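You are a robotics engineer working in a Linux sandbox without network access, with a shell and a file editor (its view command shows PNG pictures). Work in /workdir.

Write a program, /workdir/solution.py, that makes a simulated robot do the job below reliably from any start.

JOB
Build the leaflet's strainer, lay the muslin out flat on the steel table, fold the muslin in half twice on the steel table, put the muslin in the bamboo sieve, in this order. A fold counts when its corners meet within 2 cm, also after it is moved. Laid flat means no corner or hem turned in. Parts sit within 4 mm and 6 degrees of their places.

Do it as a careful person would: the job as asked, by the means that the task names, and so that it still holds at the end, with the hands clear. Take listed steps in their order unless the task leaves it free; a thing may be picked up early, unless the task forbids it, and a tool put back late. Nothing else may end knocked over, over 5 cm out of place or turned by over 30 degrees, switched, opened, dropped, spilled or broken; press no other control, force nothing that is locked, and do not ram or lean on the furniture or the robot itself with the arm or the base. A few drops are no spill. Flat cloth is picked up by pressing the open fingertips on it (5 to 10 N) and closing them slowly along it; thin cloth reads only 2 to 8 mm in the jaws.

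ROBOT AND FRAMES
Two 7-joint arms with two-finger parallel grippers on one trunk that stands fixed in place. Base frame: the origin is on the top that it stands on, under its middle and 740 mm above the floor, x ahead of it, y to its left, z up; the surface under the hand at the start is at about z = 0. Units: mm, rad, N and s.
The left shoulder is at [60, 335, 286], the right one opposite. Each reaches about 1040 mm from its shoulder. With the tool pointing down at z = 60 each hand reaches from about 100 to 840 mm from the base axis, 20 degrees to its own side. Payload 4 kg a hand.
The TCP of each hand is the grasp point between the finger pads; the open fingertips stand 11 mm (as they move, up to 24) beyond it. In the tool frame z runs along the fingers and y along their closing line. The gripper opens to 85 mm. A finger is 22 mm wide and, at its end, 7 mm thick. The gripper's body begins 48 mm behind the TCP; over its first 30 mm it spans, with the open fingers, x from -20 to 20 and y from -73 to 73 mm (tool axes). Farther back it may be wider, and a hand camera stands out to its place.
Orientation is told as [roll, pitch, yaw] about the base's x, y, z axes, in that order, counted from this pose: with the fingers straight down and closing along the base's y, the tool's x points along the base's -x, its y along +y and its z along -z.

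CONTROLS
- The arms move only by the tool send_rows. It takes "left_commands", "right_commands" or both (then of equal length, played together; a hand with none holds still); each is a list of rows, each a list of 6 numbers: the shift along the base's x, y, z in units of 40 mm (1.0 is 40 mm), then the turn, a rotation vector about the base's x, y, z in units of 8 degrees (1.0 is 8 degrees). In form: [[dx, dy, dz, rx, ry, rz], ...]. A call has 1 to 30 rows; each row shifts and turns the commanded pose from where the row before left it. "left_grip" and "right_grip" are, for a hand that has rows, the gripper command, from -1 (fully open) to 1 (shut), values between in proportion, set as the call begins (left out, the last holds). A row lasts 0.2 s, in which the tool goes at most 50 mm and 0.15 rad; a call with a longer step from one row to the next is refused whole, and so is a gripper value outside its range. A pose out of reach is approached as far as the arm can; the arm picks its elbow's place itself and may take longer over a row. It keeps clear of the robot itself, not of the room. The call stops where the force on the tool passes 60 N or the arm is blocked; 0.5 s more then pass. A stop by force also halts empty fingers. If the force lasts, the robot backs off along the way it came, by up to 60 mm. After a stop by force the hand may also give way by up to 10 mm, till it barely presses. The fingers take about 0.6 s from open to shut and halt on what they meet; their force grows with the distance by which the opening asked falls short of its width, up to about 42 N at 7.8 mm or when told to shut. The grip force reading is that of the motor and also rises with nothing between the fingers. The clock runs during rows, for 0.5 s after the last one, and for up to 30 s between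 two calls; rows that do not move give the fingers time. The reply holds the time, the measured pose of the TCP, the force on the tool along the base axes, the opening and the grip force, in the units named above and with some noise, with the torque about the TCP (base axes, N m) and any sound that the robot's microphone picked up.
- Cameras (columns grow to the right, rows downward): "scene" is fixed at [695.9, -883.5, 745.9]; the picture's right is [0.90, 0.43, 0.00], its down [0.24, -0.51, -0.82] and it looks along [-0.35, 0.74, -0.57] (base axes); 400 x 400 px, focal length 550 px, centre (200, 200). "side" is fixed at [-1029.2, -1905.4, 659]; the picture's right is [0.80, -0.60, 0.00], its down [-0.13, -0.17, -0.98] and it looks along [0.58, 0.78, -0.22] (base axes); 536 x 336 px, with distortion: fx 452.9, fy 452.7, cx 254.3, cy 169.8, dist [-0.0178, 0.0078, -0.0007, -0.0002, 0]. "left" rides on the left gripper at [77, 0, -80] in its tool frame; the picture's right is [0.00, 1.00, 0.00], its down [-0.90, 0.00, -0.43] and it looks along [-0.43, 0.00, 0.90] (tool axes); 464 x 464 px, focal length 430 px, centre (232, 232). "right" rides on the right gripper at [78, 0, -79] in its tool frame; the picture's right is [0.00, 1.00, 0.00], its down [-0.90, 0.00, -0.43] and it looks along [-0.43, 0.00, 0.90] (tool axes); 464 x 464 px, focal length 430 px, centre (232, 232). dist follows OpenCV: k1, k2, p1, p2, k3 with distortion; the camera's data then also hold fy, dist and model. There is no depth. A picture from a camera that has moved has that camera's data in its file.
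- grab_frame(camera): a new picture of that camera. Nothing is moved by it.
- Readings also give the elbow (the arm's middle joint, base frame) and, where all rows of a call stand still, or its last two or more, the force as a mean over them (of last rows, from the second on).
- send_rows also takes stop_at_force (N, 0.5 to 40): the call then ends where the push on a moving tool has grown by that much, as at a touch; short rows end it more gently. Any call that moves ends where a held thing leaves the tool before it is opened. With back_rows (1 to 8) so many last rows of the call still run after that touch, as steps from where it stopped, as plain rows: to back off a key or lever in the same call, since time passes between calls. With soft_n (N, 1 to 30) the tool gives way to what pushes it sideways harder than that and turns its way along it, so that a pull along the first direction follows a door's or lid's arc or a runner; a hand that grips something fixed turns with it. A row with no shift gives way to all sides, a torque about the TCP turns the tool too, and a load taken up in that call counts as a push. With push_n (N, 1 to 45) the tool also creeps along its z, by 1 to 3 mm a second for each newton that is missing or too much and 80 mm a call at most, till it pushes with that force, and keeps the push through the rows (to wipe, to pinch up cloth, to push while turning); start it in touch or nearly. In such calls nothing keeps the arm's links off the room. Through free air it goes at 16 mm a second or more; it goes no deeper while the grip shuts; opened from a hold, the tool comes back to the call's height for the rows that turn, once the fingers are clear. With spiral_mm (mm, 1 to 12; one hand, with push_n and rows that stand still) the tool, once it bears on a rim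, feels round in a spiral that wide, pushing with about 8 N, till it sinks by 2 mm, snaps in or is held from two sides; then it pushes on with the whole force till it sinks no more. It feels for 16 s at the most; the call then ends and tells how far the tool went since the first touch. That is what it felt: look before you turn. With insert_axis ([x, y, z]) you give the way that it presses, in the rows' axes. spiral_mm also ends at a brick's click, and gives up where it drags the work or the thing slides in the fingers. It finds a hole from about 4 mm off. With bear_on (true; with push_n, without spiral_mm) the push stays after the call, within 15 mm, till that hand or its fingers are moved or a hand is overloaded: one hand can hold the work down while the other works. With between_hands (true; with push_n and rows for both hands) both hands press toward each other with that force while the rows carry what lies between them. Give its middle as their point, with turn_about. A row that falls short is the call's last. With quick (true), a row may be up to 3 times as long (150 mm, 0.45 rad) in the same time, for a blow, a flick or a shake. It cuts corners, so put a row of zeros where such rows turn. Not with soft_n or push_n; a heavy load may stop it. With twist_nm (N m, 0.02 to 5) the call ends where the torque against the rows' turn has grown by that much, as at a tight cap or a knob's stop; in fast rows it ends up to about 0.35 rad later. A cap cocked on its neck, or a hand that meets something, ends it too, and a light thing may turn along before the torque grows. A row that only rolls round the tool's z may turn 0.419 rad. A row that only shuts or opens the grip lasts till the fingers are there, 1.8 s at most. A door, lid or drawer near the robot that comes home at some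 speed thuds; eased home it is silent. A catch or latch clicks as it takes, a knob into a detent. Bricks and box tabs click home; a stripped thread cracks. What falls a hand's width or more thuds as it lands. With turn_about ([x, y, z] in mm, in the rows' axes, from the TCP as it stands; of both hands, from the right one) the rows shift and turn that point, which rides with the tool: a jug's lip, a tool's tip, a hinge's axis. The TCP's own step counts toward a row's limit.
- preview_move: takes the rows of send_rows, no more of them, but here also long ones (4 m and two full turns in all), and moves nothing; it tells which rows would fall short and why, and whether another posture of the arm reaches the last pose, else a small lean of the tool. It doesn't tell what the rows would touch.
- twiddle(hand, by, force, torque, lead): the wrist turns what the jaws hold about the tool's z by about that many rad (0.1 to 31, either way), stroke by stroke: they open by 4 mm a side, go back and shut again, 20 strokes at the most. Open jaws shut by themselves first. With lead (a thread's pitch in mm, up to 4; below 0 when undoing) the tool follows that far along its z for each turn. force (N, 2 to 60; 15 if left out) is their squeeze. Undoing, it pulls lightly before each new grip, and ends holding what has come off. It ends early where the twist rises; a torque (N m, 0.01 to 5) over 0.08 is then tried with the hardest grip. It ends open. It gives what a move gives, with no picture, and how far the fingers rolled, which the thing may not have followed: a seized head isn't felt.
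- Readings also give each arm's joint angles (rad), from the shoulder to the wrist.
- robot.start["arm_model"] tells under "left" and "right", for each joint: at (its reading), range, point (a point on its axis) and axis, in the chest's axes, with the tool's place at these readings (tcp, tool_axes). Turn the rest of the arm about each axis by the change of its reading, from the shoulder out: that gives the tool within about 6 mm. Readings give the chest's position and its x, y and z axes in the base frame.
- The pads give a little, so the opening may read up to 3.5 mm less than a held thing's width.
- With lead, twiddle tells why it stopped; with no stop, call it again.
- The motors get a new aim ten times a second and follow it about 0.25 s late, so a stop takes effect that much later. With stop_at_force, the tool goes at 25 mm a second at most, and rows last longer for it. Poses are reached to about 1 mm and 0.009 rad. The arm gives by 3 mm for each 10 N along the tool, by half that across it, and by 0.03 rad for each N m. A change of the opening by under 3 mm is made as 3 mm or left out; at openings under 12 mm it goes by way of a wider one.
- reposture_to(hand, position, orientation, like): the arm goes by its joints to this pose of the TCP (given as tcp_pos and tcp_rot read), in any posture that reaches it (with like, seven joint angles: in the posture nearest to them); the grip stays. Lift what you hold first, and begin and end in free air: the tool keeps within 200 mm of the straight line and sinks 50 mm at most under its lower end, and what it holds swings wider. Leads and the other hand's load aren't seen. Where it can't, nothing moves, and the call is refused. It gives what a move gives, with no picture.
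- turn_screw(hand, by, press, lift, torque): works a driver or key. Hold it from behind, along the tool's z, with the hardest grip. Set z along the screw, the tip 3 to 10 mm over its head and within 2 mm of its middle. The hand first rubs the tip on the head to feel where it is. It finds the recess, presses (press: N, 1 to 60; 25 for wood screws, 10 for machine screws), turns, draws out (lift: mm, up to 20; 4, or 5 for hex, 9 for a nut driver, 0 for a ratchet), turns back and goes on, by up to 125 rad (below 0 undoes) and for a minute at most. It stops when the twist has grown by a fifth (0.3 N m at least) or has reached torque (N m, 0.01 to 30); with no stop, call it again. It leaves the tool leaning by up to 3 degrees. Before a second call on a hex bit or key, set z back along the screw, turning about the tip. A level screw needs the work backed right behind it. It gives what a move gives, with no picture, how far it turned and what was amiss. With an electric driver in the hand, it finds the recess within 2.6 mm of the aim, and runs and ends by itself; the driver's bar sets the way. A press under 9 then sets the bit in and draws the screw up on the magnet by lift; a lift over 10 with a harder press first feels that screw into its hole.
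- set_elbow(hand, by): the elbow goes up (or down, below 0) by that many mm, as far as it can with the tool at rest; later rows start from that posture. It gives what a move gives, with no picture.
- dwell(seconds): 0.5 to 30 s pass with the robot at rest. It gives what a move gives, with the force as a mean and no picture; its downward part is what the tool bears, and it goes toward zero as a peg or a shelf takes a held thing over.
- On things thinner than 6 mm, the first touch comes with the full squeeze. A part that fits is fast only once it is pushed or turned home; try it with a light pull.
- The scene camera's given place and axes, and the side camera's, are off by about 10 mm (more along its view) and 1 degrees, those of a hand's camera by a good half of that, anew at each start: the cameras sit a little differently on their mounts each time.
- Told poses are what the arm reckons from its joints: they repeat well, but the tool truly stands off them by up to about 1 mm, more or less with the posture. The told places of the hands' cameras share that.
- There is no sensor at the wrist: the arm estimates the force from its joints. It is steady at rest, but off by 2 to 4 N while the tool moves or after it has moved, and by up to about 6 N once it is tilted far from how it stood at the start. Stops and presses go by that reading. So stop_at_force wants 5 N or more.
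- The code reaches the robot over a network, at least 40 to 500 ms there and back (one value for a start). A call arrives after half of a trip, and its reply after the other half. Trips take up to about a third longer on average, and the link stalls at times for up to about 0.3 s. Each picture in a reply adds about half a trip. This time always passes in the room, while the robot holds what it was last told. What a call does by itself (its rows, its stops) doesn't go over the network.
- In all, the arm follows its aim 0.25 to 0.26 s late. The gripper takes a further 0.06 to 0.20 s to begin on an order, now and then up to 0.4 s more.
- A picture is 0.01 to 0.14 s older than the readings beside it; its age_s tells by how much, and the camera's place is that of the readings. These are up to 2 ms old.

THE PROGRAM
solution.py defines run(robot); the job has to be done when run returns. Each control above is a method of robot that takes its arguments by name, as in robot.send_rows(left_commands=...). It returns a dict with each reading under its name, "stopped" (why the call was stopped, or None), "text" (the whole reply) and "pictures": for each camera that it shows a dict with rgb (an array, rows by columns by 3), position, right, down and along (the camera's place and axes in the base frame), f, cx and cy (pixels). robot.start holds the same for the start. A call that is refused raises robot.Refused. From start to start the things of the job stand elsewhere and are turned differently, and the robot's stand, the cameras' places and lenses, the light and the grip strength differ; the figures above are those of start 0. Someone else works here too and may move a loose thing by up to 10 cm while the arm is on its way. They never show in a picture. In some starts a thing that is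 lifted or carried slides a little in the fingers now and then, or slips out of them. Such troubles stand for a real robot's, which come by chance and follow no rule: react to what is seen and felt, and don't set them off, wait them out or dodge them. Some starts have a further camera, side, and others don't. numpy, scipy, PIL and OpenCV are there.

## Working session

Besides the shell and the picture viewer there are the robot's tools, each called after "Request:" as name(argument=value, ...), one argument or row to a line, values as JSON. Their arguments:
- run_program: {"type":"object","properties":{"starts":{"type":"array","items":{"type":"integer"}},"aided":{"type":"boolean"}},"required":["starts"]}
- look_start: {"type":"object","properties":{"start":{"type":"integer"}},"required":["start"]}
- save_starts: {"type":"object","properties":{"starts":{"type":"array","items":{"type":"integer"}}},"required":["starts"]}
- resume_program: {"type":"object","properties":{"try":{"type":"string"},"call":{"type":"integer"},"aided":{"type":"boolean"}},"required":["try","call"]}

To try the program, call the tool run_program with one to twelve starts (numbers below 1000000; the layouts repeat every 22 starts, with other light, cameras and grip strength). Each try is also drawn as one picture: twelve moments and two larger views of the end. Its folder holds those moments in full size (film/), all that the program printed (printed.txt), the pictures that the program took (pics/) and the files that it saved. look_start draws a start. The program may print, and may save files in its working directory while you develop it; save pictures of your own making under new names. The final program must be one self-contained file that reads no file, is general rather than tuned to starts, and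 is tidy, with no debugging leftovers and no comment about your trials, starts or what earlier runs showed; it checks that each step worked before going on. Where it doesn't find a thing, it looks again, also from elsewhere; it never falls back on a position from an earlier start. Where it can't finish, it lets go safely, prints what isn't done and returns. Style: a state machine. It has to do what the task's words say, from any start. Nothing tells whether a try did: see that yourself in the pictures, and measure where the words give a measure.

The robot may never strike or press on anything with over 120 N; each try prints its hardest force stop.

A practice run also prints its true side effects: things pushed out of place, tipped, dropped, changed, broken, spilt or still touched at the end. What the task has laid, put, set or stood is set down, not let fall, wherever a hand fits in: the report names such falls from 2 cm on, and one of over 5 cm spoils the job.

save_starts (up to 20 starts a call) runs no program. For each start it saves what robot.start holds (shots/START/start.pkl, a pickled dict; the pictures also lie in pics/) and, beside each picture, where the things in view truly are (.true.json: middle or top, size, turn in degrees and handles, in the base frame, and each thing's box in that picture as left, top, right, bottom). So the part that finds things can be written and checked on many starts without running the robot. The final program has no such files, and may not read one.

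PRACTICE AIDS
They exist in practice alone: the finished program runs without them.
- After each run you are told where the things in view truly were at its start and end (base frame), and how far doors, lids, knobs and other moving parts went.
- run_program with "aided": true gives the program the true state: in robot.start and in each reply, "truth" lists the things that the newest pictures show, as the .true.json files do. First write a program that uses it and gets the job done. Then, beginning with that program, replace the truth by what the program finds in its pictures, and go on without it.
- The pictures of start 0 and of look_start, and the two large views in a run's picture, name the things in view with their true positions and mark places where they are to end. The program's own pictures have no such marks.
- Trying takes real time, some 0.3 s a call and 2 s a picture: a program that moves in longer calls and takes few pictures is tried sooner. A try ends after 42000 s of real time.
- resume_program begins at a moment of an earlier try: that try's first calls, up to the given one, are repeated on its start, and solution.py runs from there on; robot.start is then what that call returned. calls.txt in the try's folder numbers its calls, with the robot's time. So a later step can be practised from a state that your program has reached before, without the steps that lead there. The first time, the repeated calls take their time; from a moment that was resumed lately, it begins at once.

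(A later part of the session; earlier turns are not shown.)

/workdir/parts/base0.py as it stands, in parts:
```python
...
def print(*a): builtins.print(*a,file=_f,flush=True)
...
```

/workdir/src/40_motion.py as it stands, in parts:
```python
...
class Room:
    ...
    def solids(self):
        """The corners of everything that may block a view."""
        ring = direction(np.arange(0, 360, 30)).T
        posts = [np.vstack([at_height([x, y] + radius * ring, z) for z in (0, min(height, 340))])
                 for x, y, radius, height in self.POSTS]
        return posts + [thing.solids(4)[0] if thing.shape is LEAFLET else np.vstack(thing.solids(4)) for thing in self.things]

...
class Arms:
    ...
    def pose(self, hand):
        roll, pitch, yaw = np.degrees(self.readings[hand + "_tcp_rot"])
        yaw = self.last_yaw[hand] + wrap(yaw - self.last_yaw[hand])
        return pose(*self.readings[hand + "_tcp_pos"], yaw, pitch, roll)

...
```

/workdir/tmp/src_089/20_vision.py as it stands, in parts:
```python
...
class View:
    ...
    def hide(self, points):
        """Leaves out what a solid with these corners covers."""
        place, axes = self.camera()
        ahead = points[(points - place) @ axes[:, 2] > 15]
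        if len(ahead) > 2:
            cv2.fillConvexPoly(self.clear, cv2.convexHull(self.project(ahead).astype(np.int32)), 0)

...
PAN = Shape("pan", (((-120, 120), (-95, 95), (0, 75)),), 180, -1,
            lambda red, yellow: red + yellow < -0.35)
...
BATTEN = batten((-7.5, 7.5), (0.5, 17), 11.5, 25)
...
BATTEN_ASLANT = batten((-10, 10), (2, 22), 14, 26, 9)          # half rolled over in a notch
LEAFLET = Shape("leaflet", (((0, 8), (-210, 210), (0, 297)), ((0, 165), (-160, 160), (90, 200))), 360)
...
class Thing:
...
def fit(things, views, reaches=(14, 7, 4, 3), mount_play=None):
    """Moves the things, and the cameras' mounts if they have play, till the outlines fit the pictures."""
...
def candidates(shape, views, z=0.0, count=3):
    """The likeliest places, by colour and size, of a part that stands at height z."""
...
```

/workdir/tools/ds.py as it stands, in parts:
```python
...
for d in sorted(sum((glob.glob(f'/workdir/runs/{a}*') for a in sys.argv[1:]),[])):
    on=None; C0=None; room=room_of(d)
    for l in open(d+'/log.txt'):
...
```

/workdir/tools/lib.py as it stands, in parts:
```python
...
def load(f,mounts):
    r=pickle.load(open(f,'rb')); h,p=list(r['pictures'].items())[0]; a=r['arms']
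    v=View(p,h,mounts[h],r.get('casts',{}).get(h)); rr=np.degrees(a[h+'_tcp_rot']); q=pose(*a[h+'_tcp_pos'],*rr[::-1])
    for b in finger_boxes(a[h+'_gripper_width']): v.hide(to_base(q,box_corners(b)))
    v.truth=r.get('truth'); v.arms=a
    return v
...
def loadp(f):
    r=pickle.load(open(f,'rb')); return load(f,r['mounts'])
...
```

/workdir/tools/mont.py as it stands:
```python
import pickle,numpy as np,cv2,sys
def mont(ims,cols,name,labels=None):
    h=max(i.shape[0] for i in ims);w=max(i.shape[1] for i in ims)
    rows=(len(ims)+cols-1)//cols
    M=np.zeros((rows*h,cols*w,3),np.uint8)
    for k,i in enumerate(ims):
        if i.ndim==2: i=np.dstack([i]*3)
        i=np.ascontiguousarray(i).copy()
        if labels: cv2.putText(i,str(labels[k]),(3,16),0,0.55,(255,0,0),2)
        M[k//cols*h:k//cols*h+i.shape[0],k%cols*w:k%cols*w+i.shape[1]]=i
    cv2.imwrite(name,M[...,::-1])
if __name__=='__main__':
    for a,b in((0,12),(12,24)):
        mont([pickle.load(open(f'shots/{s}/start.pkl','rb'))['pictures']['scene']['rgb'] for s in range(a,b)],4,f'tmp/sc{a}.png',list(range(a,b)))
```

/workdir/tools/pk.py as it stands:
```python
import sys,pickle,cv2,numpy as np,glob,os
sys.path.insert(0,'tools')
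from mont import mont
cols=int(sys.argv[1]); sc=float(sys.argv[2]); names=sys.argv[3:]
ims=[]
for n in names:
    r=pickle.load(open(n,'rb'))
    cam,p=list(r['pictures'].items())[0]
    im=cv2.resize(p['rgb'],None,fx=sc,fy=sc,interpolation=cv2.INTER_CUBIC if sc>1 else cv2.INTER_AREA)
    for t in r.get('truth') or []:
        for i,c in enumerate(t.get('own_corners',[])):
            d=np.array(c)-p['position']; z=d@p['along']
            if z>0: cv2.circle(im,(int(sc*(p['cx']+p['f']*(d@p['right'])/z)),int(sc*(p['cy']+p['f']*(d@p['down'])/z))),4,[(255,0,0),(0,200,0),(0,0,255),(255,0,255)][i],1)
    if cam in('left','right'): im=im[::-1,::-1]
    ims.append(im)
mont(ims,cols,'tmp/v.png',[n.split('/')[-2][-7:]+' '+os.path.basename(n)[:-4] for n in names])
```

```bash
cd /workdir; sed -i "s|    on=None; C0=None; room=room_of(d)|    if not os.path.exists(d+'/state.pk'): continue\n    on=None; C0=None; room=room_of(d)|" tools/ds.py; python3 tools/ds.py 092; cat tmp/an9.py; python3 tmp/an9.py | cut -c1-200
```

```text
92
exec(open('/workdir/tools/lib.py').read())
PK=pickle.load(open('/workdir/tmp/pks.pk','rb')); DS=pickle.load(open('/workdir/tmp/ds.pk','rb'))
f=lambda a:str(np.round(a).astype(int).tolist()).replace(' ','')
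rows=[]
for key,e in PK.items():
    if key[0][:3]<'079': continue
    o=Outline(e['points'],[]); C=e['C']; X=o.extremes; k=length(X-C[:,:2].mean(0)).argmin(); X=np.roll(X,-k,axis=0)
    ex=length(np.roll(X,-1,axis=0)-X)-154; D=C[:,None]-C
    A=unit(X[0]-X[[1,3]]); L=np.c_[(C[:,:2]-X[0])@A.T,C[:,2]]; L=L[np.argsort(L[:,2])]
    S=[(kk[1],s) for kk,s in DS.items() if kk[0]==key[0] and kk[1]<key[1] and s['k']==1]
    if not S: continue
    n,s=S[-1]; so=Outline(s['o0'][0],[]); Y=so.extremes; Y=np.roll(Y,-(Y@[-1,1]).argmax(),axis=0); sx=length(np.roll(Y,-1,axis=0)-Y)-[315,154,315,154]
    rows.append((length(D[...,:2]).max(),length(D).max(),key[0][-3:]+('p' if key[1]-n>21 else ' '),f(ex),'bl',f(length(o.points[:,None]-X).min(0)),'dg',f(length(X[:2]-X[2:])-218),'S',f(sx),f(L)))
for r in sorted(rows): print(round(r[0]),round(r[1]),*r[2:])
3 14 196  [5,4,5,-1] bl [3,1,4,3] dg [3,6] S [-3,-1,-6,5] [[-2,-2,1],[-2,0,2],[-4,-2,12],[-1,-1,15]]
5 9 147  [5,-2,5,0] bl [4,2,7,3] dg [0,5] S [-3,1,-1,2] [[-3,-4,4],[2,-3,5],[-2,0,7],[-1,-3,13]]
5 12 159  [4,1,4,4] bl [6,3,10,6] dg [2,6] S [0,-1,-4,1] [[-4,-7,1],[0,-6,2],[-2,-6,10],[1,-6,12]]
6 8 188p [4,-5,0,-10] bl [4,2,3,4] dg [-4,-3] S [-4,2,-8,0] [[0,-2,2],[-2,-1,2],[-5,-3,7],[1,-2,9]]
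6 11 188  [9,-2,0,-6] bl [4,9,4,2] dg [-3,3] S [-4,2,-8,0] [[-4,-1,1],[-7,0,1],[-2,-4,9],[0,-1,10]]
7 13 178  [3,-1,2,-1] bl [2,5,2,3] dg [-1,3] S [-2,0,-4,-4] [[-1,-2,1],[-5,-1,1],[-2,-3,11],[1,2,12]]
7 7 184p [3,2,4,5] bl [4,1,9,5] dg [5,4] S [1,0,-3,-2] [[-2,-4,5],[-3,-4,6],[-4,-1,11],[0,-7,11]]
8 9 181p [8,5,2,4] bl [5,4,2,3] dg [7,6] S [0,3,0,3] [[-4,-5,1],[-6,-2,3],[0,-8,6],[-3,-3,6]]
9 11 178p [6,1,1,-1] bl [3,5,2,4] dg [1,3] S [-2,0,-4,-4] [[-5,-2,1],[-8,-1,2],[0,2,9],[-1,-1,10]]
9 10 184  [3,3,5,5] bl [6,2,10,6] dg [5,6] S [1,0,-3,-2] [[-2,-3,7],[-1,-4,7],[-5,-1,15],[0,-8,16]]
9 15 169  [5,1,1,2] bl [4,2,6,2] dg [2,4] S [0,2,-4,2] [[-4,-3,1],[-3,-1,2],[-1,-1,7],[0,-9,13]]
11 13 182  [8,3,3,7] bl [1,4,5,4] dg [8,7] S [-18,1,-19,1] [[1,0,1],[-3,-10,1],[-8,-3,10],[-7,-3,11]]
11 14 182  [4,3,3,12] bl [4,3,4,11] dg [7,9] S [-2,-3,3,-8] [[-4,-13,1],[-1,-2,2],[-3,-11,9],[1,-11,12]]
12 12 151  [5,2,3,6] bl [6,2,3,2] dg [7,5] S [2,-2,5,2] [[-2,-11,1],[-6,0,4],[-1,-7,6],[0,-7,9]]
13 13 165  [7,5,0,5] bl [8,3,5,3] dg [10,2] S [-2,1,0,1] [[-7,-3,4],[-6,-10,5],[-1,-10,9],[-11,-3,12]]
13 17 180  [5,5,3,8] bl [7,1,4,2] dg [9,5] S [0,1,-3,0] [[2,-9,3],[-6,1,3],[-3,-12,7],[-2,-9,16]]
14 14 159  [10,5,1,4] bl [10,2,3,2] dg [8,5] S [2,1,-1,1] [[0,-10,6],[-11,-5,7],[-1,-11,7],[-9,0,8]]
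14 14 179p [8,2,2,1] bl [4,6,3,2] dg [6,3] S [-4,-2,-3,-2] [[-5,-3,1],[-1,-2,2],[-11,-2,6],[2,-6,7]]
14 16 148  [2,-2,2,3] bl [4,3,2,2] dg [-1,4] S [-4,0,-1,-1] [[0,-11,1],[-7,1,3],[-2,-2,14],[-3,-3,15]]
14 29 160  [6,-1,0,-4] bl [8,2,2,2] dg [2,-2] S [-4,1,-4,1] [[0,-10,1],[-8,1,6],[-2,-9,8],[-10,-6,28]]
15 16 180p [6,5,2,9] bl [8,2,3,2] dg [9,6] S [0,1,-3,0] [[1,-10,3],[-7,1,3],[-4,-14,7],[-1,-9,14]]
15 29 153  [7,-5,9,-1] bl [10,7,9,1] dg [-3,10] S [1,3,-5,2] [[-14,2,1],[-4,-7,2],[-5,-7,18],[-7,-11,26]]
15 15 179  [4,2,4,0] bl [3,6,2,2] dg [3,2] S [-4,-2,-3,-2] [[0,-2,1],[2,-2,5],[-8,-3,8],[3,-13,10]]
15 15 181  [5,3,3,3] bl [4,3,3,4] dg [6,4] S [0,3,0,3] [[-1,-4,1],[-4,-2,4],[-2,-17,7],[0,-4,7]]
16 16 162  [6,1,1,3] bl [7,2,2,2] dg [5,3] S [2,-1,1,-1] [[0,-12,5],[-9,1,8],[-7,-6,13],[-5,-3,15]]
16 21 171  [8,1,2,-4] bl [5,2,3,2] dg [3,2] S [-3,-1,-11,-4] [[-15,-8,4],[1,-6,5],[-9,-3,14],[-6,-4,23]]
16 16 180  [5,4,-1,-3] bl [8,3,8,4] dg [6,-3] S [-6,1,-3,-11] [[1,-7,1],[-7,-3,8],[-11,-2,8],[-5,-17,8]]
16 16 180p [4,1,0,-1] bl [9,2,6,3] dg [4,-2] S [-6,1,-3,-11] [[1,-8,1],[-7,-3,7],[-12,-2,7],[-1,-14,7]]
17 20 161  [10,0,2,3] bl [8,2,4,2] dg [4,6] S [-3,1,0,3] [[2,-14,1],[1,-13,2],[-3,-7,7],[-10,-2,12]]
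17 18 176  [9,3,3,6] bl [5,3,10,12] dg [5,9] S [-9,-6,0,5] [[-10,-7,2],[-7,-7,3],[-2,-21,9],[-2,-4,10]]
18 21 170  [8,2,4,3] bl [5,2,3,9] dg [6,5] S [2,0,0,-5] [[1,-3,1],[2,-14,1],[-10,0,13],[-7,-2,15]]
19 19 154  [10,6,-2,12] bl [12,2,4,2] dg [11,6] S [2,2,-3,2] [[-1,-14,1],[-1,-16,2],[-9,-15,4],[-11,-1,4]]
19 20 163  [7,1,1,8] bl [11,4,2,2] dg [5,6] S [-1,-2,-3,0] [[-2,-17,1],[-4,-18,2],[-9,0,6],[-7,-18,13]]
19 22 149  [5,3,4,12] bl [10,2,4,3] dg [11,7] S [-1,2,-3,4] [[-9,0,4],[-2,-14,7],[2,-16,11],[-3,-17,17]]
20 20 177  [11,4,2,9] bl [11,2,3,5] dg [10,8] S [-2,0,-3,5] [[2,-12,1],[0,-13,2],[-10,-1,10],[-4,-20,13]]
20 25 175  [8,3,4,0] bl [5,1,4,4] dg [7,2] S [0,1,0,-4] [[1,-7,1],[1,-4,6],[-18,0,16],[-7,-3,22]]
22 23 142  [14,1,5,5] bl [5,5,4,3] dg [9,8] S [0,2,-8,2] [[1,-7,1],[1,-5,4],[-21,-4,6],[-11,-2,8]]
23 23 144  [14,2,13,2] bl [4,3,3,11] dg [11,11] S [1,11,-5,8] [[-23,-3,1],[-1,-2,8],[-4,-1,10],[-24,-3,11]]
24 27 157  [15,-1,3,11] bl [15,3,3,3] dg [11,9] S [1,-2,5,2] [[-15,0,1],[-1,-19,1],[-3,-18,2],[-19,-20,19]]
26 27 146  [6,5,2,15] bl [16,3,4,3] dg [13,6] S [-3,2,2,-2] [[-15,-3,2],[0,-22,5],[-1,-25,5],[-7,-25,15]]
27 27 167  [10,2,4,10] bl [10,5,10,9] dg [9,8] S [-3,2,2,1] [[-10,-10,1],[-8,-12,5],[-10,-3,9],[1,-27,12]]
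29 31 176  [9,-7,-5,7] bl [13,5,9,5] dg [0,1] S [3,-14,2,4] [[-19,-1,1],[0,-16,1],[-19,-3,2],[-4,-26,12]]
31 32 187  [6,-3,-4,9] bl [4,5,3,5] dg [0,5] S [-3,0,3,-7] [[-16,1,1],[-2,-1,1],[3,-7,6],[2,-24,9]]
36 36 166  [21,7,1,10] bl [20,5,5,3] dg [21,5] S [-1,0,-1,-1] [[-18,-13,1],[-19,-5,3],[1,-33,5],[-29,-26,11]]
39 39 180  [15,3,1,11] bl [20,2,7,2] dg [16,5] S [-2,-1,-2,-1] [[-16,-12,1],[-30,-3,6],[1,-23,7],[-17,-9,10]]
43 43 168  [14,4,1,14] bl [16,5,4,5] dg [15,9] S [-4,2,1,1] [[0,-22,1],[1,-40,2],[-9,-11,4],[-19,-3,5]]
45 46 158  [20,2,2,26] bl [27,4,2,7] dg [24,10] S [-3,-2,0,4] [[-15,-26,1],[-6,-31,1],[-17,-26,1],[-37,-4,9]]
46 47 150  [27,-6,6,8] bl [10,5,9,8] dg [9,15] S [0,-3,3,10] [[2,-25,3],[-7,-4,6],[-16,-1,9],[-40,-7,10]]
```

```bash
cd /workdir; head -60 runs/092_start185/log.txt | cut -c1-260; ls runs/092_start185/film
```

```text
[0 t0 r0] VAR {}
[0 t0 r0] STATE SURVEY
[1 t6 r5]    ! reposture_to []
[2 t11 r8]    ! reposture_to []
[16 t34 r30]    ! reposture_to []
[18 t34 r46] STATE INSPECT
[21 t56 r63]    ! reposture_to []
[24 t60 r68] panfit [ 339.8 -369.9    0.     0.     0.     0. ] 2.0 0.9
[24 t60 r68] pan [ 339.8 -369.9    0.     0.     0.     0. ] [] [([340.0, -370.0, 38.0], 0.0, 0)] [([465.0, 250.0, 13.0], -90.0, 0), ([602.0, 236.0, 13.0], 137.0, 0), ([283.0, 208.0, 21.0], 72.0, 0)]
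[24 t60 r68] STATE ADD_BATTEN
[35 t81 r91] examine [471.3 389.2 302.5 321.3 209.8] [([465.0, 250.0, 13.0], -90.0, 0), ([602.0, 236.0, 13.0], 137.0, 0)]
[37 t87 r96] close up 0.72 0.9
[45 t109 r123] held [(([ 340.2, -425. ,  113.5,  179.9,   -0.1,    0.2]), (0.94)), (([ 340.2, -425. ,  113.5,  179.9,   -0.1,    0.2]), (0.94))] expected [ 339.3 -425.   114.3  179.9   -0.     0.2] pan [ 339.9 -369.9] 0.91 [([341.0, -425.0, 128.0], 0.0, 0), ([
[48 t114 r129] touched right [ 339.1 -424.7   95.4  180.    -9.9   -0. ] False [ 0.  -0.1 -1.2  0.2 -0.   0.1] [2.3 1.5 3.7] [([340.0, -425.0, 79.0], 0.0, 0), ([602.0, 236.0, 13.0], 137.0, 0), ([283.0, 208.0, 21.0], 72.0, 0)]
[50 t117 r132] STATE INSPECT
[54 t124 r139] panfit [ 339.9 -369.6    0.     0.    -0.     0. ] 1.84 0.93
[54 t124 r139] pan [ 339.9 -369.6    0.     0.    -0.     0. ] [(([ 340.3, -425.1,   66.9,    0.2,    0.1,    0. ]), (0.79))] [([340.0, -370.0, 38.0], 0.0, 0)] [([340.0, -425.0, 79.0], 0.0, 0), ([602.0, 236.0, 13.0], 137.0, 0), ([283.0, 208.0, 21.0], 72.0, 0)]
[54 t124 r139] STATE ADD_BATTEN
[65 t143 r159] examine [478.  387.5 319.3 324.9 196.4] [([340.0, -425.0, 79.0], 0.0, 0), ([602.0, 236.0, 13.0], 137.0, 0)]
[67 t147 r163] close up 0.74 1.0
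[71 t154 r168]    ! send_rows ['stopped in row 5 (left hand): the held thing left the tool; the commanded pose is now the measured one']
[71 t154 r168] SETBACK stopped in row 5 (left hand): the held thing left the tool; the commanded pose is now the measured one
[73 t158 r173] STATE INSPECT
[77 t164 r181] panfit [ 339.8 -369.8    0.     0.    -0.     0. ] 1.84 0.92
[77 t164 r181] pan [ 339.8 -369.8    0.     0.    -0.     0. ] [(([ 340.1, -425.3,   66.9,    0.2,    0.1,    0. ]), (0.79))] [([340.0, -370.0, 38.0], 0.0, 0)] [([340.0, -425.0, 79.0], 0.0, 0), ([606.0, 242.0, 13.0], 141.0, 0), ([283.0, 208.0, 21.0], 72.0, 0)]
[77 t164 r181] STATE ADD_BATTEN
[88 t183 r201] examine [483.2 388.  321.6 328.3 191.4] [([340.0, -425.0, 79.0], 0.0, 0), ([606.0, 242.0, 13.0], 141.0, 0)]
[90 t187 r204] close up 0.74 0.0
[90 t187 r204] SETBACK the batten is not where it was
[92 t191 r208] STATE INSPECT
[96 t198 r216] panfit [ 340. -370.    0.    0.   -0.    0.] 1.84 0.93
[96 t198 r216] pan [ 340. -370.    0.    0.   -0.    0.] [(([ 340.5, -425.6,   66.8,    0.2,    0.1,    0. ]), (0.8))] [([340.0, -370.0, 38.0], 0.0, 0)] [([340.0, -425.0, 79.0], 0.0, 0), ([587.0, 300.0, 13.0], 143.0, 0), ([283.0, 208.0, 21.0], 72.0, 0)]
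[96 t198 r216] STATE ADD_BATTEN
[107 t216 r236] examine [478.2 388.7 318.1 332.9 189.3] [([340.0, -425.0, 79.0], 0.0, 0), ([587.0, 300.0, 13.0], 143.0, 0)]
[109 t220 r240] close up 0.74 1.0
[114 t229 r252]    ! send_rows ['stopped in row 11 (left hand): the held thing left the tool; the commanded pose is now the measured one']
[114 t229 r252] SETBACK stopped in row 11 (left hand): the held thing left the tool; the commanded pose is now the measured one
[116 t234 r258] STATE INSPECT
[120 t240 r268] panfit [ 340.  -369.8    0.     0.    -0.     0. ] 1.85 0.93
[120 t240 r268] pan [ 340.  -369.8    0.     0.    -0.     0. ] [(([ 340.5, -425.4,   66.8,    0.3,    0.1,    0. ]), (0.79))] [([340.0, -370.0, 38.0], 0.0, 0)] [([340.0, -425.0, 79.0], 0.0, 0), ([423.0, 176.0, 41.0], -178.0, 94), ([283.0, 208.0, 21.0], 72.0, 
[120 t240 r268] STATE ADD_BATTEN
[132 t255 r289] SETBACK no loose batten is in view
[133 t260 r293] STATE INSPECT
[137 t266 r302] panfit [ 340.  -369.7    0.     0.    -0.     0. ] 1.84 0.93
[137 t266 r302] pan [ 340.  -369.7    0.     0.    -0.     0. ] [(([ 340.4, -425.4,   66.8,    0.3,    0.1,    0. ]), (0.79))] [([340.0, -370.0, 38.0], 0.0, 0)] [([340.0, -425.0, 79.0], 0.0, 0), ([423.0, 176.0, 41.0], -178.0, 94), ([283.0, 208.0, 21.0], 72.0, 
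[137 t266 r302] STATE ADD_BATTEN
[149 t280 r321] SETBACK no loose batten is in view
[150 t285 r324] STATE INSPECT
[154 t291 r332] panfit [ 340.  -369.7    0.     0.    -0.     0. ] 1.85 0.93
[154 t291 r332] pan [ 340.  -369.7    0.     0.    -0.     0. ] [(([ 340.4, -425.3,   66.8,    0.3,    0. ,    0. ]), (0.79))] [([340.0, -370.0, 38.0], 0.0, 0)] [([340.0, -425.0, 79.0], 0.0, 0), ([423.0, 176.0, 41.0], -178.0, 94), ([283.0, 208.0, 21.0], 72.0, 
[154 t291 r332] STATE ADD_BATTEN
[166 t306 r350] SETBACK no loose batten is in view
[167 t310 r354] STATE INSPECT
[171 t316 r361] panfit [ 340.2 -370.     0.     0.1   -0.     0. ] 1.84 0.93
[171 t316 r361] pan [ 340.2 -370.     0.     0.1   -0.     0. ] [(([ 340.5, -425.5,   66.9,    0.3,    0. ,    0. ]), (0.79))] [([340.0, -370.0, 38.0], 0.0, 0)] [([340.0, -425.0, 79.0], 0.0, 0), ([423.0, 176.0, 41.0], -178.0, 94), ([283.0, 208.0, 21.0], 72.0, 
[171 t316 r361] STATE ADD_BATTEN
[183 t331 r380] SETBACK no loose batten is in view
[184 t336 r384] STATE INSPECT
[188 t342 r392] panfit [ 340.  -369.8    0.     0.1   -0.     0. ] 1.85 0.93
[188 t342 r392] pan [ 340.  -369.8    0.     0.1   -0.     0. ] [(([ 340.4, -425.3,   66.9,    0.2,    0.2,    0. ]), (0.81))] [([340.0, -370.0, 38.0], 0.0, 0)] [([340.0, -425.0, 79.0], 0.0, 0), ([423.0, 176.0, 41.0], -178.0, 94), ([283.0, 208.0, 21.0], 72.0, 
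00_0s.png
01_29s.png
02_56s.png
03_87s.png
04_116s.png
05_147s.png
06_187s.png
07_234s.png
08_295s.png
09_365s.png
10_458s.png
11_553s.png
```

```bash
cd /workdir; ls runs/092_start185/p1[2-3]*.pkl | tr '\n' ' '; python3 tools/pk.py 3 0.9 runs/092_start185/p122.pkl runs/092_start185/p125.pkl runs/092_start185/p128.pkl; python3 - <<'E'
import pickle
r=pickle.load(open('/workdir/runs/092_start185/p122.pkl','rb'))
for t in r['truth']: print({k:v for k,v in t.items() if k!='box'})
E
```

```text
runs/092_start185/p120.pkl runs/092_start185/p122.pkl runs/092_start185/p123.pkl runs/092_start185/p125.pkl runs/092_start185/p126.pkl runs/092_start185/p128.pkl runs/092_start185/p129.pkl runs/092_start185/p131.pkl runs/092_start185/p132.pkl runs/092_start185/p135.pkl runs/092_start185/p137.pkl runs/092_start185/p139.pkl {'name': 'sieve batten', 'centre': [340.0, -425.0, 79.0], 'size': [267.0, 24.0, 26.0], 'yaw': 0.0, 'tilt': 0, 'foot_top_z': [66.0, 92.0]}
{'name': 'sieve batten', 'centre': [423.0, 176.0, 41.0], 'size': [267.0, 24.0, 26.0], 'yaw': -178.0, 'tilt': 94, 'foot_top_z': [0.0, 83.0]}
{'name': 'bamboo sieve', 'centre': [283.0, 208.0, 21.0], 'size': [216.0, 216.0, 42.0], 'yaw': 72.0, 'tilt': 0, 'foot_top_z': [0.0, 42.0]}
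{'name': 'muslin', 'centre': [299.0, -77.0, 16.0], 'corners': [[204.0, -40.0, 4.0], [217.0, -161.0, 1.0], [401.0, -110.0, 1.0], [353.0, -15.0, 28.0]], 'top_z': 57.0, 'own_corners': [[401.0, -110.0, 1.0], [358.0, -21.0, 2.0], [204.0, -40.0, 4.0], [217.0, -161.0, 1.0]], 'lies_open': 0.21}
{'name': 'steel table', 'top': [320.0, -54.0, 0.0], 'size': [899.0, 810.0], 'yaw': 90.0}
{'name': 'bamboo sieve', 'top': [283.0, 208.0, 4.0], 'size': [198.0, 198.0], 'yaw': -108.0}
{'name': 'light switch rocker', 'centre': [734.0, 150.0, 453.0], 'handles': [[735.0, 150.0, 433.0]], 'moves': 'turns', 'axis': [0.0, -1.0, 0.0], 'pivot': [736.0, 150.0, 453.0], 'now': 7.0, 'shut_open': [-7.0, 7.0]}
{'name': 'strainer leaflet', 'centre': [620.0, -113.0, 133.0], 'size': [420.0, 193.0, 265.0], 'yaw': -93.0, 'tilt': 0, 'foot_top_z': [0.0, 265.0]}
{'name': 'blue syrup pan', 'centre': [340.0, -370.0, 38.0], 'size': [240.0, 190.0, 75.0], 'yaw': 0.0, 'tilt': 0, 'foot_top_z': [0.0, 75.0]}
```

View /workdir/tmp/v.png

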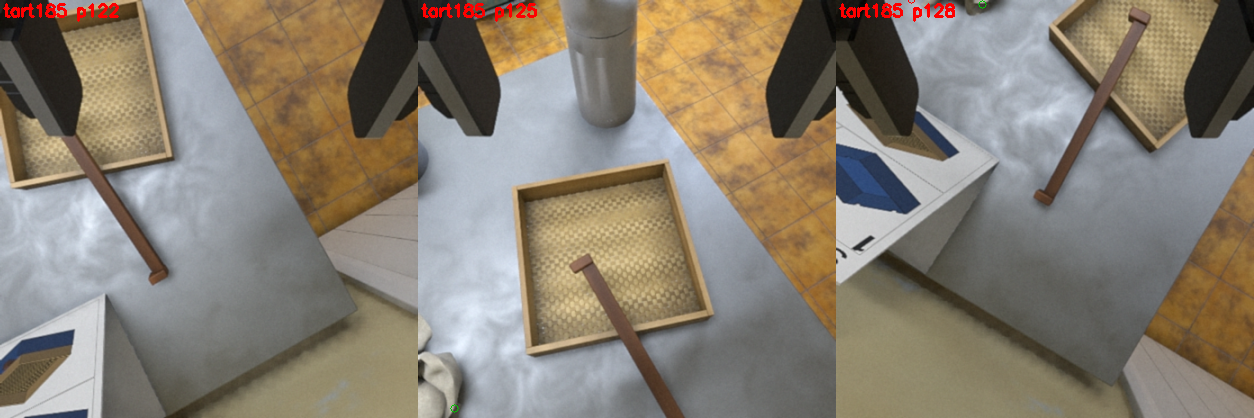

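```bash
cd /workdir; cat > tmp/e3.py <<'E'
exec(open('/workdir/tools/lib.py').read())
def note(*a): pass
d='runs/092_start185'
vs=[loadp(f'{d}/p{p}.pkl') for p in (122,123,125,126,128,129,131,132)]
pan=Thing(PAN,pose(340,-370)); leaf=Thing(LEAFLET,pose(524,-110,0,-3,26))
for v in vs:
    for s in (leaf.solids(8)[0],pan.solids(18)[0]): v.hide(s)
for z in (0,15,30,45):
    t=time.time(); C=candidates(BATTEN,vs,z); print(z,[c.pose for c in C],time.time()-t)
    for c in C:
        for sh in (BATTEN,BATTEN_ASLANT):
            g=Thing(sh,c.pose.copy(),pose(60,60,30,30,20,0.01)); fit([g],vs,(20,14,7,4,3)); print('   ',g.pose,g.seen,g.match,time.time()-t)
E
python3 tmp/e3.py; grep -l "left the tool" runs/0[5-9]*/log.txt | wc -l; ls -d runs/0[5-9]* | wc -l; grep -c "no loose" runs/0[5-9]*/log.txt | grep -v ":0"; grep -c "tip over" runs/0[5-9]*/log.txt | grep -v ":0"
```

```text
0 [array([422., 184.,   0.,   0.,   0.,   0.])] 0.3926684856414795
    [419.5 181.7  35.8   2.3  12.6   0. ] 4.022464442905693 0.6158841532264746 0.615189790725708
    [420.7 182.   30.2   1.3  11.7  -0. ] 4.013120899718838 0.40780406666365293 0.8408663272857666
15 [array([419., 184.,  15.,   0.,   0.,   0.])] 0.329362154006958
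    [419.5 181.7  35.8   2.3  12.6   0. ] 4.022464442905693 0.6158841532264746 0.5475864410400391
    [420.8 182.   30.1   1.3  11.7  -0. ] 4.013120899718838 0.41418778208579987 0.773261547088623
30 [array([419., 181.,  30.,   0.,   0.,   0.])] 0.3142721652984619
    [419.5 181.7  35.9   2.3  12.6   0. ] 4.022464442905693 0.618501688043743 0.5293025970458984
    [420.8 181.8  30.7   1.3  11.8  -0. ] 4.011304757418747 0.4054167321403089 0.7553303241729736
45 [array([419., 181.,  45.,   3.,   0.,   0.])] 0.3164646625518799
    [419.5 181.7  35.9   2.3  12.6   0. ] 4.022464442905693 0.6172135853836661 0.5354547500610352
    [420.6 181.8  30.8   1.3  11.7  -0. ] 4.013120899718838 0.3937388096481116 0.7667410373687744
32
120
runs/092_start185/log.txt:12
runs/051_start104/log.txt:1
runs/051_start115/log.txt:2
runs/069_start120/log.txt:2
```

```bash
cd /workdir; for f in runs/0[5-9]*/log.txt; do awk '/STATE/{s=$NF} /! send_rows.*left the tool/{print s}' $f; done | sort | uniq -c; for f in runs/0[6-9]*/log.txt; do awk '/STATE/{print $NF}' $f; done | sort | uniq -c; grep -B8 -A6 "left the tool" runs/092_start182/log.txt | tail -22 | cut -c1-250; python3 tools/fs.py 092 | cut -c1-1300
```

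```text
     21 ADD_BATTEN
      1 ADD_SIEVE
      2 FOLD
      9 LAY_OUT
      1 SHIFT
      1 SPREAD
      4 TURN
      1 UNFOLD
      2 WIPE
    182 ADD_BATTEN
     74 ADD_SIEVE
    963 ASSESS
     17 CHECK_CORNERS
    153 FOLD
      8 FOLD_AGAIN
    342 INSPECT
    305 LAY_OUT
      8 PRESS
     50 SHIFT
    189 SMOOTH
     28 STOW
     74 SURVEY
     46 TURN
     19 UNFOLD
     49 VERIFY
     65 WIPE
[348 t814 r2262] STATE ASSESS
[351 t818 r2267] LOOK 2 0.46 [297.8 155.4 297.5 152.5] [7.6 8.7 8.5 7.1] [359. 200.] [([[443, 52, 3], [432, 347, 8], [432, 349, 9], [437, 58, 5]], 22.0, 0.48, [2, 9, 289, 291, 295, 297])]
[351 t818 r2267] EXCESS [-19.4   0.5 -17.7   0.9]
[351 t818 r2267] STATE FOLD
[351 t818 r2267] FOLD 1 0.13 ([([181.6,  -9. ,   0. ]), ([361.6, -21. ,   0. ])], [([184.3,  -7.9, -28.3]), ([349.8, -18.4,  35.7])], (([[435.9, 202.1],       [282.1, 198. ]]), ([400., 326.]), 270))
[355 t827 r2275] hems [(1.10), (3.80), (3.50), (11.00), None, None]
--
[368 t862 r2594] LOOK 2 0.25 [155.1 161.9 163.2 154.1] [10.8  9.6  6.8  9.4] [401.2 305.7] [([[484, 383, 1], [475, 380, 10], [476, 380, 11], [480, 373, 1]], 18.0, 0.26, [1, 11, 12, 13, 13, 13])]
[368 t862 r2594] EXCESS [3.3 7.  8.  3.2]
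[368 t862 r2594] STATE UNFOLD
[368 t862 r2594] UNFOLD -1.43 ({'left': ([447.6, 350.4,  24. , 312.6,   0. ,   0. ])}, (([310., 251.]), 270))
[370 t870 r2600]    ! reposture_to []
[372 t876 r2608] off [([ 0.1, -0.4])]
[373 t878 r2629] off [([1.8, 0.4])]
[374 t879 r2647] pinched [0.8] [([3.4, 0.6])]
[376 t886 r2706]    ! send_rows ['stopped in row 24 (left hand): the held thing left the tool; the commanded pose is now the measured one']
[380 t896 r2723] STATE ASSESS
[392 t907 r2738] SETBACK the muslin is not in view on the table
[393 t911 r2741] STATE VERIFY
[395 t914 r2744] END None [([[293, 571, -739], [370, 577, -730], [388, 604, -739], [289, 523, -739]], -690.0, 0.3, [34, 48, 78, 98, 101, 128])]
[395 t914 r2744] STATE ASSESS
[407 t926 r2759] SETBACK the muslin is not in view on the table
== 92_start176  !ot between the fingers !s now the measured one r288 .22 LAY@135T .87 sm..... .85 LAY@182Hq .95
   F@199#1 g4.0,1.9 .48<13/13,13/13> x[1,-10,6,4] tu .49<12/12,12/12>
   F@224#2 g5.6,2.9 P .48<14/14,10/11> x[3,4,-3,-6]
   F@235#2 g8.3,2.9 P .48<15/15,10/11> x[0,4,-4,-5]
   F@248#2 g3.5,5.6 P .48<15/16,6/8> x[2,5,-5,-8]
   F@259#2 g6.1,3.2 P .48<15/15,6/8> x[0,4,-4,-8]
   F@272#2 g6.1,2.9 P .48<15/15,6/8> x[0,5,-9,-6]
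   F@285#2 g3.2,2.9 .25<17/18> x10,16 UN@300 .78 LAY@319H .95
   F@334#1 g7.2,1.9 P .94<297/297,286/286>
   F@348#1 g6.1,2.9 .48<26/26,36/48> x[7,6,13,-21] tu .49<25/26,29/42> UN@377 .33 LAY@391T .58 LAY@405H .94 sm.. .95
   F@438#1 g1.9,1.9 .47<3/10,9/14> x[1,-18,-1,3] tu .48<2/10,9/14>
   F@466#2 g4.0,4.5 .23<29/31> x9,16 UN@486 .63 LAY@501H .69 LAY@516H .93 sm... .92
   F@560#1 g6.4,2.4 .48<17/26,29/29> x[-2,16,0,1] UN@575 .29 LAY@589T .24 LAY@604T .27 r5059
== 92_start178  r295 .22 LAY@118Tq .74 LAY@132H .94 sm.... .94 sm.. .94
   F@188#1 g1.6,1.9 .47<2/2,6/6> x[0,2,1,-2] tu .48<2/2,7/7>
   F@215#2 g3.5,3.5 .24<7/13> x4,3 PRESS@232. .24<9/11> x6,7 rise10,16 r1580
   ST@248 g2.9 END<5/10> r1912 r1912
== 92_start179  r291 .22 LAY@118T .54 LAY@135H .93 sm.. .93
   F@166#1 g8.1,2.1 P .92<297/297,294/294>
   F@177#1 g2.1,2.1 .47<7/9,11/11> x[-1,-12,-2,1] tu .48<7/10,10/10>
   F@202#2 g2.8,3.7 .24<15/15> x4,5 PRESS@219. .24<14/14> x8,10 rise8,17 r1490
   ST@236 g2.8 END<9/13> r1749 r1749
== 92_start180  !s now the measured one !thing above the batten r449 .24 LAY@165T .76 LAY@180Hq .96
   F@195#1 g2.0,2.0 .49<9/12,3/3> x[-3,1,4,0] tu .49<9/12,3/3>
   F@220#2 g3.1,4.1 .25<13/17> x8,12 PRESS@235. .25<15/16> x9,15 UN@243 .37 LAY@258T .59 LAY@274H .96
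   F@289#1 g7.5,6.1 P .94<292/292,296/296> sm.. .96<310/310,295/295>
   F@315#1 g2.0,1.7 .49<11/14,4/9> x[0,0,0,-1] tu .48<10/13,4/9>
   F@341#2 g3.7,4.4 .26<39/39> x15,26 UN@358 .26 LAY@373T .32 LAY@387T .52 LAY@403H .95 sm.... .88 sm...... .95
   F@479#1 g2.0,2.0 .47<2/8,5/5> x[-6,1,0,-10] tu .47<3/8,6/6>
   F@506#2 g3.1,4.4 .24<16/16> x5,8 PRESS@523. .24<16/16> x4,5 rise5,10 r4775
   ST@539 g2.7 END<18/18> r5105 r5105
== 92_start181  r298 .23 LAY@118T .81 sm...... .96
   F@170#1 g2.0,2.0 .49<11/11,4/4> x[-5,4,4,2] tu .5<11/11,3/3>
   F@198#2 g3.2,2.8 .25<15/15> x5,9 PRESS@216. .25<8/9> x8,13 rise5,17 r1494
   ST@233 g2.8 END<11/11> r1759 r1759
== 92_start182  !ot between the fingers r373 .22 LAY@160Tq .56 LAY@175H .93 sm.. .93 sm.. .93
   F@220#1 g2.3,2.0 .47<11/13,6/13> x[1,0,9,-14] tu .47<10/11,6/13>
   F@247#2 g2.9,3.6 .25<11/14> x12,16 UN@264 .47 LAY@279T .91 sm..... .96
   F@325#1 g1.6,2.0 .49<8/9,2/2> x[-3,2,6,1] tu .46<8/9,2/2>
   F@351#2 g3.6,4.0 .25<11/13> x8,15 UN@368 !t in view on the table END<128/128> ! END<128/128> ! END<128/128> ! END<128/128> ! END<128/128> ! END<128/128> ! END<128/128> ! END<128/128> ! END<128/128> ! END<128/128> ! END<128/128> ! END<128/128> ! END<128/128> ! END<128/128> ! END<128/128> ! END<128/128> ! END<128/128> ! END<128/128> ! END<128/128> ! END<128/128> ! r3145
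== 92_start183  r302 .27 LAY@123T !ot between the fingers .29 LAY@138T .38 LAY@153T .74 LAY@167H !s now the measured one .72 LAY@178H .76 LAY@192T .8 LAY@207H .78 LAY@222Tq .92 sm...... .94 sm. .87 LAY@281Hf .95 sm... .97
   F@317#1 g1.8,1.8 .49<8/10,3/3> x[2,1,2,0] tu .49<8/10,3/3>
   F@342#2 g3.5,4.5 !ell short of its place END<6/16> .24<6/16> x5,1 PRESS@365. .24<6/14> x3,1 rise15,16 r3088
   ST@382 g2.8 END<7/15> r3327 r3342
== 92_start184  !s now the measured one r336 .23 LAY@144T .69 LAY@160H .98 sm.. .96
   F@191#1 g1.5,2.0 .49<3/4,2/2> x[0,1,2,1] tu .49<4/4,1/1>
   F@218#2 g4.4,3.2 .25<9/10> x5,10 PRESS@233. .25<7/7> x5,9 rise9,13 r1492
   ST@249 g2.7 END<12/13> r1765 r1765
== 92_start185  !s now the measured one !en is not where it was !s now the measured one !oose batten is in view ! ! ! ! ! ! ! ! ! ! ! r628
== 92_start186  r294 .21 LAY@120T .84 LAY@136H .92 sm...... .91 sm...... .89 SH@226 .91 LAY@236Hfq .91 sm.... .88 sm...... .88 LAY@314Hf .91 sm.... .92 sm... .76 LAY@374H .92 sm.... .9 sm.... .9 LAY@439Hf .92 sm.... .92 sm..... .92 LAY@513Hf .92 sm... .9 sm..... .9 LAY@578Hfq .91 sm.... .9 r5193
== 92_start187  r283 .23 LAY@117T .67 LAY@133H .88 sm..... .94 sm. .95 LAY@187Hf .96 sm.. .96
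   F@218#1 g2.1,1.6 .48<12/13,22/23> x[1,0,4,0] tu .5<12/12,21/22>
   F@244#2 g3.7,8.5 P .49<13/13,23/24> x[-3,8,-12,2] UN@257 .21 LAY@271T .51 LAY@285H .88 sm..... .87 sm...... .86 LAY@368Hfq !ot between the fingers .87 sm..... .9 sm..... .91 LAY@445Hf !s now the measured one .9 sm.. .91 sm..... .91 sm..... .91 LAY@542Hf .93 sm.. .94
   F@575#1 g2.1,1.6 .48<14/15,8/9> x[-5,2,9,-9] tu .49<14/15,9/9>
   F@600#2 g4.8,2.3 .24<31/32> x9,15 UN@617 .6 r5410
== 92_start188  !ot between the fingers r310 .25 LAY@138T .67 LAY@154H .77 LAY@169H .92 sm.... .95
   F@208#1 g1.6,1.6 .48<2/2,4/5> x[0,3,-2,2] tu .48<2/2,4/4>
   F@233#2 g7.2,6.4 P .47<2/2,4/4> x[-8,0,-4,2]
   F@246#2 g4.8,3.5 .24<6/11> x9,6 PRESS@263. .23<6/8> x4,-1 rise10,13 r1720
   ST@279 g2.9 END<11/12> r2005 r2005
```

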